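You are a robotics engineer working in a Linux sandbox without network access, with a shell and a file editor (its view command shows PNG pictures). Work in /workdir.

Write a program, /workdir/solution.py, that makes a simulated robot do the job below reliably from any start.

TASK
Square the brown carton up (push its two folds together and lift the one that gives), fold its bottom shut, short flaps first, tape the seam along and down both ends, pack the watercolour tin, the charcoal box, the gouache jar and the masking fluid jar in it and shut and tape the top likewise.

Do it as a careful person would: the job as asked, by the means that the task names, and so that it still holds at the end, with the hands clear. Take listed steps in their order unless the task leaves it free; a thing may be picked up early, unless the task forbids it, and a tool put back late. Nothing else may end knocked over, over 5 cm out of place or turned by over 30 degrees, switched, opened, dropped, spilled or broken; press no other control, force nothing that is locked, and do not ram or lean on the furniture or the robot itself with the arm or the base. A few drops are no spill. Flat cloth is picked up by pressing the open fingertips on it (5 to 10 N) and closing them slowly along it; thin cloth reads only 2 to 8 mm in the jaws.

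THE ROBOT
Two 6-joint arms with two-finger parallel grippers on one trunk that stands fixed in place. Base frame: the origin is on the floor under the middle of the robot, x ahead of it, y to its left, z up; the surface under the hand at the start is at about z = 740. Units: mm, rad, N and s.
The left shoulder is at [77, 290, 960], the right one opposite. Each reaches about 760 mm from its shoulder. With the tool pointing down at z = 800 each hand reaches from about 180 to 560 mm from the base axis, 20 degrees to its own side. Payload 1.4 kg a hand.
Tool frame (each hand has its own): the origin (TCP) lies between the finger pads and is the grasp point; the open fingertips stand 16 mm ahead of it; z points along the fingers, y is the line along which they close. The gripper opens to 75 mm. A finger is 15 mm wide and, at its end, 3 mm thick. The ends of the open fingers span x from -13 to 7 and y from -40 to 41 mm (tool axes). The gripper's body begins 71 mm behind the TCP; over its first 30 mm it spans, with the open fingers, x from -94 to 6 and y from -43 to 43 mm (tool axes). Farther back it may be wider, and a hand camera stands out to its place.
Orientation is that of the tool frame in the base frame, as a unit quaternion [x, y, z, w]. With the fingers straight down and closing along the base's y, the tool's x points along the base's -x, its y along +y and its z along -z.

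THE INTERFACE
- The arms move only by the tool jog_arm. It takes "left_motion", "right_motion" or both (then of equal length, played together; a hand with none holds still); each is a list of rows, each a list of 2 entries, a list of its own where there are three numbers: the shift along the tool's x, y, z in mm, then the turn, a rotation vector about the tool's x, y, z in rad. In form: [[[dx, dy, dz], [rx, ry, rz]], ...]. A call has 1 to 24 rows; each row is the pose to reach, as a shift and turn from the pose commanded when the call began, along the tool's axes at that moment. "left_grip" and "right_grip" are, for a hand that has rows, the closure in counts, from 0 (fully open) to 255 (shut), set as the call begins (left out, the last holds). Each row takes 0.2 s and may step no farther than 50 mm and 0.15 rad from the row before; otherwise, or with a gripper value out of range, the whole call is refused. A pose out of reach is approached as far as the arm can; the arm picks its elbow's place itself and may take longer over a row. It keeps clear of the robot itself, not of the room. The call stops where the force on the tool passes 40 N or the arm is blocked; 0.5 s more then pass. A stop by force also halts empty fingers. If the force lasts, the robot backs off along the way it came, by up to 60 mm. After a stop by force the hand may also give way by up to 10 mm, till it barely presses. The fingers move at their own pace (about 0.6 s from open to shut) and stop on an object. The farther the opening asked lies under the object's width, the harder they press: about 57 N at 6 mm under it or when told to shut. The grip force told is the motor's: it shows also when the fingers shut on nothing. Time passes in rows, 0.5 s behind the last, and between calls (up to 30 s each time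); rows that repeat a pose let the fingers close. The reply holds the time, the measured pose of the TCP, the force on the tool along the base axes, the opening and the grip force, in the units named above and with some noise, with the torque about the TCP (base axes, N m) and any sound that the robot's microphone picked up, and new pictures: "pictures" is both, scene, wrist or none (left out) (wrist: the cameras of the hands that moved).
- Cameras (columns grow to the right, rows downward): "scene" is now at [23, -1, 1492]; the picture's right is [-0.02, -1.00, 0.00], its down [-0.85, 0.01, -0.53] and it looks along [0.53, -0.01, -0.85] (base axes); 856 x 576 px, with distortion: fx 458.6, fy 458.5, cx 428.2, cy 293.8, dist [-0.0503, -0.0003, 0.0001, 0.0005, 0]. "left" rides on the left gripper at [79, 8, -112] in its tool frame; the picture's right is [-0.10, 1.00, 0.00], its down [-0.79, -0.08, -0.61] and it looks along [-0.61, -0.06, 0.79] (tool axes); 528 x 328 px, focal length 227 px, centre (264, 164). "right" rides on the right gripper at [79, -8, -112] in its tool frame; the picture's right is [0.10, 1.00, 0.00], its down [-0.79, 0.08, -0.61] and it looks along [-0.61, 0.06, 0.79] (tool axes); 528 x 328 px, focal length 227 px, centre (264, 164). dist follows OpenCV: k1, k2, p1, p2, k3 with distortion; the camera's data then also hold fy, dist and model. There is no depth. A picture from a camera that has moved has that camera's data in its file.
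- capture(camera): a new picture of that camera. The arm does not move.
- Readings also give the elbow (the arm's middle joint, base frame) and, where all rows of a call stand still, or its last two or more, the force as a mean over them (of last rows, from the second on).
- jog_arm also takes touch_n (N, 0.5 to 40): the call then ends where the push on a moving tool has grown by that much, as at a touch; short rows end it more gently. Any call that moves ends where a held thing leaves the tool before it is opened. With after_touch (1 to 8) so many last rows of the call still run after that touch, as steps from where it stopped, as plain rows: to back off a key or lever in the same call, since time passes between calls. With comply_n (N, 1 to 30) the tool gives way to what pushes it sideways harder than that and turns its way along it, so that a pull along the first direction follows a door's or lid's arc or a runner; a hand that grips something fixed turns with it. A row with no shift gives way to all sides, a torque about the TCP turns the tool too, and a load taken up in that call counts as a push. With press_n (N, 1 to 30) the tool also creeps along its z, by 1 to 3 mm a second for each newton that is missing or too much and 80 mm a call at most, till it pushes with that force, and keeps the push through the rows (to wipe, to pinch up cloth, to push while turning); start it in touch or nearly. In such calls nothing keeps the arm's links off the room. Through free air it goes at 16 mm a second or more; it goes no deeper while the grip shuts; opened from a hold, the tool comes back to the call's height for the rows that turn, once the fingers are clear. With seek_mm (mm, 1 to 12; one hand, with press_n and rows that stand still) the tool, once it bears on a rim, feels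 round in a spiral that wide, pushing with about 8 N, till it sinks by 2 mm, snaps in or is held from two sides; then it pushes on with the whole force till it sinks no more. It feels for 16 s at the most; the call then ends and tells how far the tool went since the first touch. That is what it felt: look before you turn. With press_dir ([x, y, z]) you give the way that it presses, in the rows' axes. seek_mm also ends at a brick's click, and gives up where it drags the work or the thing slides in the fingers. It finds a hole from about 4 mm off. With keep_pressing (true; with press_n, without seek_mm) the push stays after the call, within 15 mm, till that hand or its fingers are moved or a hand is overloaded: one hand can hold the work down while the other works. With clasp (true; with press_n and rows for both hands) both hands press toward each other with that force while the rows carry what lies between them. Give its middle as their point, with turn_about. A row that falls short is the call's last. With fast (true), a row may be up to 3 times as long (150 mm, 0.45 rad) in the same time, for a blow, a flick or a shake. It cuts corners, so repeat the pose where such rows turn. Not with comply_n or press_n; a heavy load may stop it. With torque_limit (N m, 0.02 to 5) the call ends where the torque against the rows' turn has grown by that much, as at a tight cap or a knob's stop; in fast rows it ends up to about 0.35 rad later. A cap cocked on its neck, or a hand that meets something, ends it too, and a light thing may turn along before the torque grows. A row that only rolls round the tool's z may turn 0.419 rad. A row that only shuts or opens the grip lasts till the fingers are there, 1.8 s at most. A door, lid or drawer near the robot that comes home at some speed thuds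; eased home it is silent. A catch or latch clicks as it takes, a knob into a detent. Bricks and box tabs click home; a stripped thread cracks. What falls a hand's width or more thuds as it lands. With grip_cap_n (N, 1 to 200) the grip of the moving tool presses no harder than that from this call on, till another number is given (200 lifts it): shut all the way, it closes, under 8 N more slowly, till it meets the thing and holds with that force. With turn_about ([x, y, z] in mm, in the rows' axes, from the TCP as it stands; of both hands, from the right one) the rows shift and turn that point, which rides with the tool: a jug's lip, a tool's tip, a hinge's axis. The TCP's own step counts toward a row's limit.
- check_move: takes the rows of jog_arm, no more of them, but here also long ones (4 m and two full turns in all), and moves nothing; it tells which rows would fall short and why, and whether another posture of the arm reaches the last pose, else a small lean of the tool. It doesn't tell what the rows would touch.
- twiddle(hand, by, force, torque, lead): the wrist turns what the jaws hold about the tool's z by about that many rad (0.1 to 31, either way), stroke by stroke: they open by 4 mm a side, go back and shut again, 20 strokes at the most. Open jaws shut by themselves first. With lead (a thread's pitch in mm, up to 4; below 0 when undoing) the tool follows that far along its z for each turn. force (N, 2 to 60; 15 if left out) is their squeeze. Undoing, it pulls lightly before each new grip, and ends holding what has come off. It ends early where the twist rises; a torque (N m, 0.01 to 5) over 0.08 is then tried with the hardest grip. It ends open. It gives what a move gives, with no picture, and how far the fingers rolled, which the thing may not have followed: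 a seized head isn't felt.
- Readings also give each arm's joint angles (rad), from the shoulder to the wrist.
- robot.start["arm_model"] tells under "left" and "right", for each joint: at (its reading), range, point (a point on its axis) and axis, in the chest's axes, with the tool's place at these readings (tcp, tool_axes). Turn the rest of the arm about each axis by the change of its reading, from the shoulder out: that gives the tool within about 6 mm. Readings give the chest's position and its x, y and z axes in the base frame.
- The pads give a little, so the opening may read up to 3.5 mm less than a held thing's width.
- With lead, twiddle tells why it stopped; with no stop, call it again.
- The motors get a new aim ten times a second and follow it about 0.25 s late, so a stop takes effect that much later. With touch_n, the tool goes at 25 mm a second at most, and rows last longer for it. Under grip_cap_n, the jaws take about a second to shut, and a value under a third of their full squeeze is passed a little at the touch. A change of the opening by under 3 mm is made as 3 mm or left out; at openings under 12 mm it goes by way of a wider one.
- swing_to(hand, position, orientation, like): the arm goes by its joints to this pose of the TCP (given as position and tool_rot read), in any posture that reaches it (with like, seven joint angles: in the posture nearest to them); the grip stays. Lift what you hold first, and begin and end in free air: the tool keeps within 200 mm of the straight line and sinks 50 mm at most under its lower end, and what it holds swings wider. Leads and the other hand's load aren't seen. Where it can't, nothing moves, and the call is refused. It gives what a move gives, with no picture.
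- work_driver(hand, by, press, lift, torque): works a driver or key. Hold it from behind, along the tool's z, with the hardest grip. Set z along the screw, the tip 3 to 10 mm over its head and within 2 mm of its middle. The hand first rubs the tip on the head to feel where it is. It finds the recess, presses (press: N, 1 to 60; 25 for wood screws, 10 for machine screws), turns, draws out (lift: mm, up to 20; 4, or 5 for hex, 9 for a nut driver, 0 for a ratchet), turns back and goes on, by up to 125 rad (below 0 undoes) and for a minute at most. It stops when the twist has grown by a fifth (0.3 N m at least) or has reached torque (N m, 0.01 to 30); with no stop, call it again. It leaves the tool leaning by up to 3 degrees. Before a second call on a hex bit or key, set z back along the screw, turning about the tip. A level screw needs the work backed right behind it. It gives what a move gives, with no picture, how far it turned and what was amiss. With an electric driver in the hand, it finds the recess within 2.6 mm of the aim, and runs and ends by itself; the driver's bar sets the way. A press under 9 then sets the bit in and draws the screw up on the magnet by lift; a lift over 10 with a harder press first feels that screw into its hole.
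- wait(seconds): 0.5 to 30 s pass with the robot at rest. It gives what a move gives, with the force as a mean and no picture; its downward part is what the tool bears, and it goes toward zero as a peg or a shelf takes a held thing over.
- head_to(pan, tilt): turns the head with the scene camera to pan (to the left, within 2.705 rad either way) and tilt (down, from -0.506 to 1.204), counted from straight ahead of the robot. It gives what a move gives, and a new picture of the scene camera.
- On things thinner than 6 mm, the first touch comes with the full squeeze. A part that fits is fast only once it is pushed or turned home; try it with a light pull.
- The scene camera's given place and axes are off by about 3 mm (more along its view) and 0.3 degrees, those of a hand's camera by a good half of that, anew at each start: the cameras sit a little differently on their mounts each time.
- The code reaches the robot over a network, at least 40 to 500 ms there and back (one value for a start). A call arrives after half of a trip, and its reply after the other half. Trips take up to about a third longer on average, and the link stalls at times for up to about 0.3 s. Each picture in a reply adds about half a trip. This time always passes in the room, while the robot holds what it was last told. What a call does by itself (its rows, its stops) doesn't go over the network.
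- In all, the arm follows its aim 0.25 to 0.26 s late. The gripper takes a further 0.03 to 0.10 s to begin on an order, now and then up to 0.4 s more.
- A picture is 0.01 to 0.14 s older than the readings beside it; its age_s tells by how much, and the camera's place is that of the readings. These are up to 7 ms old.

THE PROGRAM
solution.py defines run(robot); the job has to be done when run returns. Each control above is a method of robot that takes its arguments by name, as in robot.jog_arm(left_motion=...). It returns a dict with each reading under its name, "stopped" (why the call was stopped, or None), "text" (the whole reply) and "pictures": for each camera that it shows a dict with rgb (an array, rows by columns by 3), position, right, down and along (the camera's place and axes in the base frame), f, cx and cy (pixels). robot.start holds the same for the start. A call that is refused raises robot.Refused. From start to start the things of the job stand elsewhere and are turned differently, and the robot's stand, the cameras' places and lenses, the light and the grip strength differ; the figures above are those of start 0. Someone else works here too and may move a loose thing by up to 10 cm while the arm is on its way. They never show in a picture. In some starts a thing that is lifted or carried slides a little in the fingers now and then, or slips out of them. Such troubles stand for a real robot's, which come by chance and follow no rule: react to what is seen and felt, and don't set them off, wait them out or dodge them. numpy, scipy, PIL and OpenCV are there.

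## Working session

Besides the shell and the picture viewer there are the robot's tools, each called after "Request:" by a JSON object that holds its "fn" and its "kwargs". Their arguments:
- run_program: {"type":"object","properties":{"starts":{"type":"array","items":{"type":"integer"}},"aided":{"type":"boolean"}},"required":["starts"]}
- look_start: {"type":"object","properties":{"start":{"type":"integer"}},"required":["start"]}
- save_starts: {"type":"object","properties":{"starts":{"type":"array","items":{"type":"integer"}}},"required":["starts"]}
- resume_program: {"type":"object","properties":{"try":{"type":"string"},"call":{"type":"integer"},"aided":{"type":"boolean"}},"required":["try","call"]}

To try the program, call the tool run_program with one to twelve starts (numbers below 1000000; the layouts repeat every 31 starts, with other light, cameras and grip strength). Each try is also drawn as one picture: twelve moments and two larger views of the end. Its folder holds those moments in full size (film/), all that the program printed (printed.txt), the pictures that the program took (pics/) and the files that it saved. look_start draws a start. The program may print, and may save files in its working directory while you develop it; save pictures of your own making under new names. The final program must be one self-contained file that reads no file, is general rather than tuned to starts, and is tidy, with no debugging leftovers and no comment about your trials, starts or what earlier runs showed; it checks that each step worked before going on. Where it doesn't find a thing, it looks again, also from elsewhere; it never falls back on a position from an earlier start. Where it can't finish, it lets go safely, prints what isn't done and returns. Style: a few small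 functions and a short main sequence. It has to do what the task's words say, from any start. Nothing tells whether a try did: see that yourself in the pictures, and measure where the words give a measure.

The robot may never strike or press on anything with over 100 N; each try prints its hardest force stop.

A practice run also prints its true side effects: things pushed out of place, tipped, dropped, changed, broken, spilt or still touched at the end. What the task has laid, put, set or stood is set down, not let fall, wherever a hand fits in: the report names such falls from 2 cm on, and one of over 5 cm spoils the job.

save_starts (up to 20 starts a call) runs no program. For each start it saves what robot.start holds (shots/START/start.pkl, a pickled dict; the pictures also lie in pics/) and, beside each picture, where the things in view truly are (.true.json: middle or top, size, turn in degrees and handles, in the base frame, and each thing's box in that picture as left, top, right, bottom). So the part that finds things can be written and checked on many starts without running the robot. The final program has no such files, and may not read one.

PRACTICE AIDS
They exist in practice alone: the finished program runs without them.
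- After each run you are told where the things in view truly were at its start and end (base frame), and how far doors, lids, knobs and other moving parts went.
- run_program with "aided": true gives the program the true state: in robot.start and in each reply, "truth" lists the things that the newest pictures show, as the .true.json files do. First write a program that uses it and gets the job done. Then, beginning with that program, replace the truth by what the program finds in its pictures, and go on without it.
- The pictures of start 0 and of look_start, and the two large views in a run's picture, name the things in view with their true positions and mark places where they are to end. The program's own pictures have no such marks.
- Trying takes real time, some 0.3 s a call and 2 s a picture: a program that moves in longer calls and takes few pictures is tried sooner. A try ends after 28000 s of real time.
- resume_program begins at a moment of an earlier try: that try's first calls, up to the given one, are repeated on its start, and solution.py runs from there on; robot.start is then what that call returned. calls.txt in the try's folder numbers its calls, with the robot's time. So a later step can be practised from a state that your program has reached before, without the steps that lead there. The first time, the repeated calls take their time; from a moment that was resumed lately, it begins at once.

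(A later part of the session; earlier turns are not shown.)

View /workdir/x/a.png

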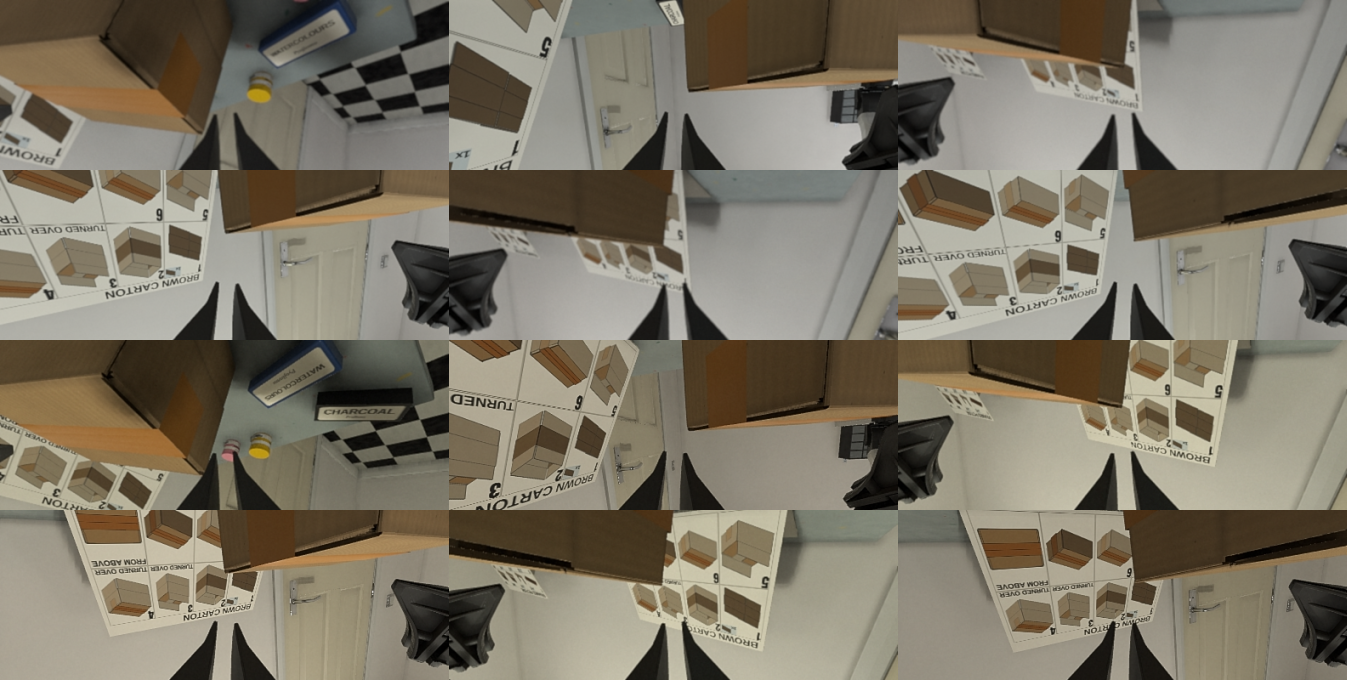

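```bash
cd /workdir; ls src x; wc -l src/*; cat mk.sh
```

```text
src:
a_math.py
b_arm.py
c_rig.py
d_view.py
e_things.py
f_find.py
g_items.py
h_square.py
i_turn.py
j_flaps.py
k_tape.py
l_pack.py
y_main.py
z_dev.py

x:
a.png
all.py
cal.pkl
core.py
dry.py
dry2.py
dryall.sh
f1.py
lay.pkl
lay.py
lg.py
t1.py
t2.py
t3.py
t4.py
v1.py
v2.py
v3.py
x1.py
x2.py
x3.py
x4.py
  143 src/a_math.py
  162 src/b_arm.py
  136 src/c_rig.py
  190 src/d_view.py
  125 src/e_things.py
  153 src/f_find.py
  175 src/g_items.py
  109 src/h_square.py
   93 src/i_turn.py
   82 src/j_flaps.py
  110 src/k_tape.py
   64 src/l_pack.py
   42 src/y_main.py
  151 src/z_dev.py
 1735 total
#!/bin/bash
# mk.sh exp.py [run tag]: dev build of solution.py
cd /workdir; cat src/[a-y]_*.py src/z_dev.py "$1" > solution.py
if [ -n "$2" ]; then python3 -c "
import pickle,base64,glob
d=(glob.glob('runs/$2')+glob.glob('runs/$2_*'))[0]; n,b=pickle.load(open(d+'/dev.pkl','rb'))['snaps']['$3']; print('resume',d[5:],n)
open('solution.py','a').write('STATE = %r\n'%((n,base64.b64encode(b).decode(),'$3'),))"; else echo "STATE = None" >> solution.py; fi
echo "run = lambda robot: dev_run(robot, experiment)" >> solution.py
python3 -c "import ast;ast.parse(open('solution.py').read())"
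```

```bash
cd /workdir; cat src/a_math.py src/b_arm.py src/c_rig.py
```

```text
import itertools

import cv2
import numpy as np
from scipy.spatial.transform import Rotation

TABLE = 740.0
X, Y, UP = np.eye(3)


class Trouble(Exception):
    """A step did not go as it should."""


# ---------------------------------------------------------------- poses (4 x 4, mm)

def unit(v):
    return np.asarray(v, float) / np.linalg.norm(v)


def shift(x=0.0, y=0.0, z=0.0):
    T = np.eye(4)
    T[:3, 3] = x, y, z
    return T


def spin(axis, angle):
    """Turn about a coordinate axis, in rad; an array of angles gives an array of poses."""
    c, s = np.cos(angle), np.sin(angle)
    i, j = (axis + 1) % 3, (axis + 2) % 3
    T = np.zeros(np.shape(angle) + (4, 4))
    T[..., axis, axis] = T[..., 3, 3] = 1
    T[..., i, i] = T[..., j, j] = c
    T[..., j, i], T[..., i, j] = s, -s
    return T


def Rx(degrees):
    return spin(0, np.radians(degrees))


def Ry(degrees):
    return spin(1, np.radians(degrees))


def Rz(degrees):
    return spin(2, np.radians(degrees))


def sin(degrees):
    return np.sin(np.radians(degrees))


def cos(degrees):
    return np.cos(np.radians(degrees))


def turn(vector):
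    T = np.eye(4)
    T[:3, :3] = Rotation.from_rotvec(vector).as_matrix()
    return T


def turn_of(T):
    return Rotation.from_matrix(T[:3, :3]).as_rotvec()


def pointing(z, x=None, y=None):
    """Orientation with the given z axis, and its x (or y) axis as near as can be to the given one."""
    z = unit(z)
    x = np.cross(y, z) if x is None else np.asarray(x, float)
    x = unit(x - z * (x @ z))
    T = np.eye(4)
    T[:3, :3] = np.column_stack([x, np.cross(z, x), z])
    return T


def heading(azimuth, pitch):
    """Direction with this azimuth, pitched down."""
    return np.array([cos(pitch) * cos(azimuth), cos(pitch) * sin(azimuth), -sin(pitch)])


def lean(ahead, left, x=-X):
    """Orientation that points down, and by these angles ahead and to the left."""
    return pointing([sin(ahead) / cos(ahead), sin(left) / cos(left), -1], x=x)


def fingertip(frame, point, orientation, contact=(0, 0, 16)):
    """The tool's pose that puts a point of the fingers at a point of a frame."""
    return frame @ shift(*point) @ orientation @ shift(*np.negative(contact))


def at(T, points):
    return np.asarray(points, float) @ T[:3, :3].T + T[:3, 3]


def inv(T):
    return np.linalg.inv(T)


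def up(T, height):
    return shift(z=height) @ T


def blend(A, B, s):
    T = A @ turn(s * turn_of(inv(A) @ B))
    T[:3, 3] = A[:3, 3] + s * (B[:3, 3] - A[:3, 3])
    return T


def apart(A, B):
    """Distance (mm) and angle (rad) between two poses."""
    return np.linalg.norm(A[:3, 3] - B[:3, 3]), np.linalg.norm(turn_of(inv(A) @ B))


def spot(x, y, yaw=0.0):
    """A frame on the table."""
    return shift(x, y, TABLE) @ Rz(yaw)


def yaw_of(T):
    return np.degrees(np.arctan2(T[1, 0], T[0, 0]))


def wrap(angle, period=360):
    return (angle + period / 2) % period - period / 2


class Box:
    """A block given by a frame and its extent along that frame's axes."""

    def __init__(self, frame, xs, ys, zs):
        self.frame, self.span = frame, np.sort([xs, ys, zs]).astype(float)

    def corners(self):
        return at(self.frame, list(itertools.product(*self.span)))

    def distance(self, points):
        local = (points - self.frame[:3, 3]) @ self.frame[:3, :3]
        out = np.maximum(self.span[:, 0] - local, local - self.span[:, 1])
        return np.linalg.norm(np.maximum(out, 0), axis=-1) + np.minimum(out.max(-1), 0)


# ---------------------------------------------------------------- the arms

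LIMITS = np.array([[-2.583, 3.019], [-1.535, 2.059], [0.3, 3.054], [-1.535, 1.535], [0.035, 3.106], [-2.059, 2.059]])
STIFFNESS = np.array([80, 80, 80, 10, 10, 10.0])
FRICTION = np.array([5, 20, 14, 11, 9, 10]) * 1e-3
TIP = np.array([0, 0, 14.0])
ASIDE = np.array([-1.05, 0.15, 1.55, 1.2, 1.571, 0.0])


def links(side, q):
    """Frames of the six joints and of the tool. side is +1 for the left arm, -1 for the right."""
    q = np.moveaxis(np.asarray(q, float), -1, 0)
    steps = [shift(60, 300 * side, 960) @ spin(2, -side * q[0]), shift(20) @ spin(1, q[1]),
             shift(z=264) @ spin(1, q[2] - np.pi / 2), shift(245, 0, 60) @ spin(1, q[3]),
             shift(74) @ spin(2, side * (q[4] - np.pi / 2)), spin(0, -side * q[5]), Ry(90) @ shift(44, 0, 166.3)]
    return list(itertools.accumulate(steps, np.matmul))


def joints(side, T):
    """Joint angles for a tool pose, or None where the arm is too short."""
    wrist = at(T, [-44, 0, -166.3]) - [60, 300 * side, 960]
    yaw = np.arctan2(wrist[1], wrist[0])
    M = spin(2, -yaw) @ T @ Ry(-90)
    swing, pitch = np.arcsin(np.clip(M[1, 0], -1, 1)), np.arctan2(-M[2, 0], M[0, 0])
    N = spin(2, -swing) @ spin(1, -pitch) @ M
    r, h = np.hypot(*wrist[:2]) - 20 - 74 * np.cos(pitch), wrist[2] + 74 * np.sin(pitch)
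    fore = np.hypot(245, 60)
    c = (r * r + h * h - 264 ** 2 - fore ** 2) / (2 * 264 * fore)
    if abs(c) > 1:
        return None
    bend = np.arccos(c)
    q1 = np.arctan2(r, h) - np.arctan2(fore * np.sin(bend), 264 + fore * c)
    q2 = bend + np.arctan2(60, 245)
    return np.array([-side * yaw, q1, q2, pitch - q1 - q2 + np.pi / 2, np.pi / 2 + side * swing,
                     -side * np.arctan2(N[2, 1], N[1, 1])])


def torques(side, q, force, point):
    """Joint torques (N m) that go with a force at a point given in the tool's frame."""
    frames = links(side, q)
    axes = [-side * UP, Y, Y, Y, side * UP, -side * X]
    where = at(frames[-1], point)
    return np.array([F[:3, :3] @ a @ np.cross(where - F[:3, 3], force) for F, a in zip(frames, axes)]) / 1000


class Arm:
    """One arm: maps true poses to commands, allowing for its calibration, friction and softness."""

    def __init__(self, name):
        self.name, self.side = name, 1 if name == "left" else -1
        self.offset, self.base = np.zeros(6), np.eye(4)
        self.camera = self.tint = None
        self.point = TIP
        self.held, self.grasp = None, np.eye(4)

    def read(self, reply):
        self.q = np.delete(reply[self.name + "_joint angles"], 2)
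        self.width = reply[self.name + "_width"]

    def anchor(self):
        """Take the measured pose as the commanded one, as the robot does after a stop."""
        self.command, self.want, self.goal = links(self.side, self.q)[-1], self.q, self.pose
        self.sense, self.bias, self.push = np.zeros(6), np.zeros(6), np.zeros(3)

    def frames(self, q):
        return [self.base @ F for F in links(self.side, q + self.offset)]

    @property
    def pose(self):
        return self.frames(self.q)[-1]

    def solve(self, T):
        q = joints(self.side, inv(self.base) @ T)
        return None if q is None else q - self.offset

    def slack(self, T):
        """How far (rad) a pose keeps from the joints' limits; negative if it is out of reach."""
        q = self.solve(T)
        return -1.0 if q is None else min((q - LIMITS[:, 0]).min(), (LIMITS[:, 1] - q).min())

    def aim(self, T):
        """The pose to command next so that the tool gets to T, pushing as told."""
        if self.slack(T) < -0.06:
            raise Trouble(f"the {self.name} hand can't reach {T[:3, 3].round()}")
        q = self.solve(T)
        self.sense = np.clip(self.sense + (q - self.want) / 0.003, -1, 1)
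        self.bias = self.bias * np.exp(-np.abs(q - self.want) / 0.15)
        self.want, self.goal = q, T
        torque = torques(self.side, q, self.push, self.point)
        if self.held:
            torque += torques(self.side, q, self.held.weight * UP, at(inv(self.grasp), self.held.middle))
        q = q + self.bias + FRICTION * self.sense + torque / STIFFNESS
        q = np.clip(q, LIMITS[:, 0] + 0.004, LIMITS[:, 1] - 0.004)
        return links(self.side, q)[-1]

    def correct(self):
        error = self.want - self.q
        large = np.abs(error) > np.array([2, 2, 2, 4, 4, 6]) * 1e-3
        self.sense = np.where(large, np.sign(error), self.sense)
        self.bias = self.bias + error * large

    def balls(self, q):
        """Centres and radii of balls that cover the arm, the hand and its load."""
        w, s = self.width / 2, self.side
        finger = [(-3, w + 3, 8, 10), (-9, w + 6, -12, 16), (-18, w + 9, -36, 24), (-18, w + 6, -64, 26),
                  (-64, w + 6, -68, 28), (-72, 22, -80, 24)]
        hand = finger + [(x, -y, z, r) for x, y, z, r in finger]
        hand += [(*at(inv(self.grasp), ball[:3]), ball[3]) for ball in (self.held.bulk if self.held else [])]
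        hand += [(-44, 0, -115, 35), (-44, 0, -165, 35), (10, 0, -108, 16), (45, 0, -114, 16), (90, 8 * s, -120, 23)]
        parts = {1: [(0, 0, z, 45) for z in (0, 70, 140, 200, 264)],
                 2: [(x, 0, 60, 42) for x in (30, 90, 145, 195, 245)],
                 3: [(74, 0, 66, 42), (20, 0, 50, 36)], 6: hand}
        frames = self.frames(q)
        centres = [np.array(b)[:, :3] @ np.swapaxes(frames[i][..., :3, :3], -1, -2) + frames[i][..., None, :3, 3]
                   for i, b in parts.items()]
        return np.concatenate(centres, -2), np.concatenate([np.array(b)[:, 3] for b in parts.values()])

    def clearance(self, q, boxes, other=None, other_q=None):
        """Least distance from the boxes and from the other arm, for each of the postures."""
        centres, radii = self.balls(q)
        gaps = [(box.distance(centres[..., 3:, :]) - radii[3:]).min(-1) for box in boxes]
        if other:
            theirs, sizes = other.balls(other.q if other_q is None else other_q)
            between = np.linalg.norm(centres[..., :, None, :] - theirs[..., None, :, :], axis=-1)
            gaps.append((between - radii[:, None] - sizes).min((-1, -2)))
        return np.min(gaps, 0)


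def line(postures, step=0.05):
    """Closely spaced postures along straight lines through the given ones."""
    legs = [np.linspace(a, b, 2 + int(np.abs((b - a) * [1.5, 1.5, 1.5, 1, 1, 0.6]).max() / step))[1:]
            for a, b in zip(postures, postures[1:])]
    return np.vstack([postures[0], *legs])


def plan(arm, goal, boxes, other, margin=22):
    """A way in joint space that keeps clear of the boxes and the other arm."""
    start = arm.want
    ends = arm.clearance(np.array([start, goal]), boxes, other)

    def free(way):
        q = line(way)
        need = np.minimum(margin, np.minimum(ends[0] - 2 + 25 * np.linalg.norm(q - start, axis=1),
                                             ends[1] - 2 + 25 * np.linalg.norm(q - goal, axis=1)))
        return all((arm.clearance(q[k], boxes, other) >= need[k]).all() for k in (np.s_[2::5], np.s_[:]))

    def retreats(q):
        T = arm.frames(q)[-1]
        poses = [up(T @ shift(z=-back), rise) for back, rise in ((0, 60), (60, 0), (40, 80), (0, 140))]
        return [[]] + [[arm.solve(P)] for P in poses if arm.slack(P) > 0]

    random = np.random.default_rng(0)
    middles = [[]] + [[np.clip(start + (goal - start) * random.random() + random.normal(0, spread, 6),
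                               LIMITS[:, 0] + 0.1, LIMITS[:, 1] - 0.1)] for spread in np.linspace(0.1, 0.7, 60)]
    ways = [[start, *a, *m, *b, goal] for a in retreats(start) if free([start, *a, *a[:1], start])
            for b in retreats(goal) if free([goal, *b, *b[:1], goal]) for m in middles]
    for way in sorted(ways, key=lambda w: np.linalg.norm(np.diff(w, axis=0), axis=1).sum()):
        if free(way):
            return line(way)
    raise Trouble(f"no free way for the {arm.name} hand")


# ---------------------------------------------------------------- moving

def spaced(ways, step, angle):
    """Fill in poses so that no hand's step is longer than given; all ways end up equally long."""
    count = max(map(len, ways.values()))
    ways = {arm: way + way[-1:] * (count - len(way)) for arm, way in ways.items()}
    rows = {arm: [] for arm in ways}
    for i in range(count - 1):
        parts = max(max(np.divide(apart(*way[i:i + 2]), (step, angle))) for way in ways.values())
        parts = max(1, int(np.ceil(parts - 1e-6)))
        for arm, way in ways.items():
            rows[arm] += [blend(way[i], way[i + 1], (j + 1) / parts) for j in range(parts)]
    return rows


class Rig:
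    """The robot with its two arms, and what is known of the room."""

    def __init__(self, robot):
        self.robot, self.heard = robot, []
        self.left, self.right = self.arms = Arm("left"), Arm("right")
        self.fixed = [Box(np.eye(4), (-100, 1500), (-1500, 1500), (0, TABLE)),
                      Box(np.eye(4), (-200, 160), (-215, 215), (0, 885)),
                      Box(np.eye(4), (-100, -10), (-70, 70), (0, 1600)),
                      *(Box(np.eye(4), (0, 115), (235 * side, 365 * side), (0, 1000)) for side in (1, -1))]
        self.things, self.head, self.tint = the_things(), np.eye(4), None
        self.front = self.left_edge = self.back = self.work = self.gun_home = None
        self.known = set()
        for arm in self.arms:
            arm.read(robot.start)
            arm.anchor()
            arm.camera = inv(arm.pose) @ camera_of(robot.start["pictures"][arm.name])

    @property
    def carton(self):
        return self.things["carton"]

    @property
    def gun(self):
        return self.things["tape gun"]

    def both(self, value):
        """A value for each arm, given as a function of its side."""
        return {arm: value(arm.side) for arm in self.arms}

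    def other(self, arm):
        return self.right if arm is self.left else self.left

    def boxes(self, but=()):
        return self.fixed + [box for name in sorted(self.known - set(but)) for box in self.things[name].boxes()]

    def call(self, control, **arguments):
        reply = getattr(self.robot, control)(**arguments)
        self.heard += [sound.strip() for sound in (reply.get("heard") or "").split(",") if sound]
        if "left_width" in reply:
            for arm in self.arms:
                arm.read(reply)
        return reply

    def look(self, arm=None):
        """A view from a hand's camera, or from the head's."""
        name = arm.name if arm else "scene"
        picture = self.call("capture", camera=name)["pictures"][name]
        camera = arm.pose @ arm.camera if arm else camera_of(picture) @ self.head
        view = View(picture, camera, self.arms, (arm or self).tint)
        (arm or self).tint = view.tint
        return view

    def send(self, commands, grips=None, **options):
        rows = spaced({arm: [arm.command] + way for arm, way in commands.items()}, 49, 0.148)
        for arm, width in (grips or {}).items():
            options[arm.name + "_grip"] = round(255 * (1 - width / 75))
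        for first in range(0, max(map(len, rows.values())), 24):
            for arm, way in rows.items():
                steps = [inv(arm.command) @ T for T in way[first:first + 24]]
                options[arm.name + "_motion"] = [[T[:3, 3].tolist(), turn_of(T).tolist()] for T in steps]
                arm.command = way[first:first + 24][-1]
            reply = self.call("jog_arm", **options)
            why = reply["stopped"] or next((key for key in reply if "out of reach" in key or "short" in key), None)
            if why:
                for arm in rows:
                    arm.anchor()
                raise Trouble(f"a move ended early: {why}")

    def move(self, ways, push=None, step=25, angle=0.09, hold=1, settle=0, grips=None):
        """Straight lines through the poses (one, or a list) of each arm, while its push goes over to the given one."""
        ways = spaced({arm: [arm.goal] + (way if isinstance(way, list) else [way]) for arm, way in ways.items()},
                      step, angle)
        changes = {arm: (push or {}).get(arm, arm.push) - arm.push for arm in ways}
        count = max(max(len(ways[arm]), int(np.linalg.norm(changes[arm]) / 4)) for arm in ways)
        commands = {arm: [] for arm in ways}
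        for arm, way in ways.items():
            for T in way + way[-1:] * (count - len(way)):
                arm.push = arm.push + changes[arm] / count
                commands[arm].append(arm.aim(T))
        self.send({arm: way + way[-1:] * hold for arm, way in commands.items()}, grips)
        for _ in range(settle):
            for arm in ways:
                arm.correct()
            self.send({arm: [arm.aim(arm.goal)] * 2 for arm in ways})

    def relax(self, ways, **options):
        """Move on, and stop pushing."""
        self.move(ways, dict.fromkeys(ways, np.zeros(3)), **options)

    def grip(self, widths):
        self.move({arm: arm.goal for arm in widths}, hold=3, grips=widths)

    def travel(self, goals, grips=None, **options):
        """Go through free air to a pose or a posture for each arm, round whatever is in the way."""
        postures = {}
        for arm, goal in goals.items():
            if goal.ndim == 2 and arm.slack(goal) < -0.06:
                raise Trouble(f"the {arm.name} hand can't reach {goal[:3, 3].round()}")
            postures[arm] = arm.solve(goal) if goal.ndim == 2 else goal
            arm.push, arm.width = np.zeros(3), max(arm.width, (grips or {}).get(arm, 0))
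        if len(goals) == 2:
            ways = {arm: plan(arm, q, self.boxes(), None) for arm, q in postures.items()}
            count = max(map(len, ways.values()))
            ways = {arm: way[np.linspace(0, len(way) - 1, count).round().astype(int)] for arm, way in ways.items()}
            gaps = self.left.clearance(ways[self.left], [], self.right, ways[self.right])
            if gaps.min() >= min(22, gaps[0] - 2, gaps[-1] - 2):
                return self.follow(ways, grips=grips, **options)
        for arm in sorted(goals, key=lambda a: -a.clearance(postures[a], [], self.other(a))):
            grip = {arm: grips[arm]} if arm in (grips or {}) else None
            self.follow({arm: plan(arm, postures[arm], self.boxes(), self.other(arm))}, grips=grip, **options)

    def follow(self, ways, **options):
        poses = {arm: arm.frames(way)[-1] for arm, way in ways.items()}
        count, kept = max(map(len, ways.values())), [0]
        for i in range(1, count - 1):
            if any(max(np.divide(apart(way[kept[-1]], way[i + 1]), (44, 0.13))) > 1 for way in poses.values()):
                kept.append(i)
        self.move({arm: list(way[kept[1:] + [-1]]) for arm, way in poses.items()}, None, 46, 0.14, **options)
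```

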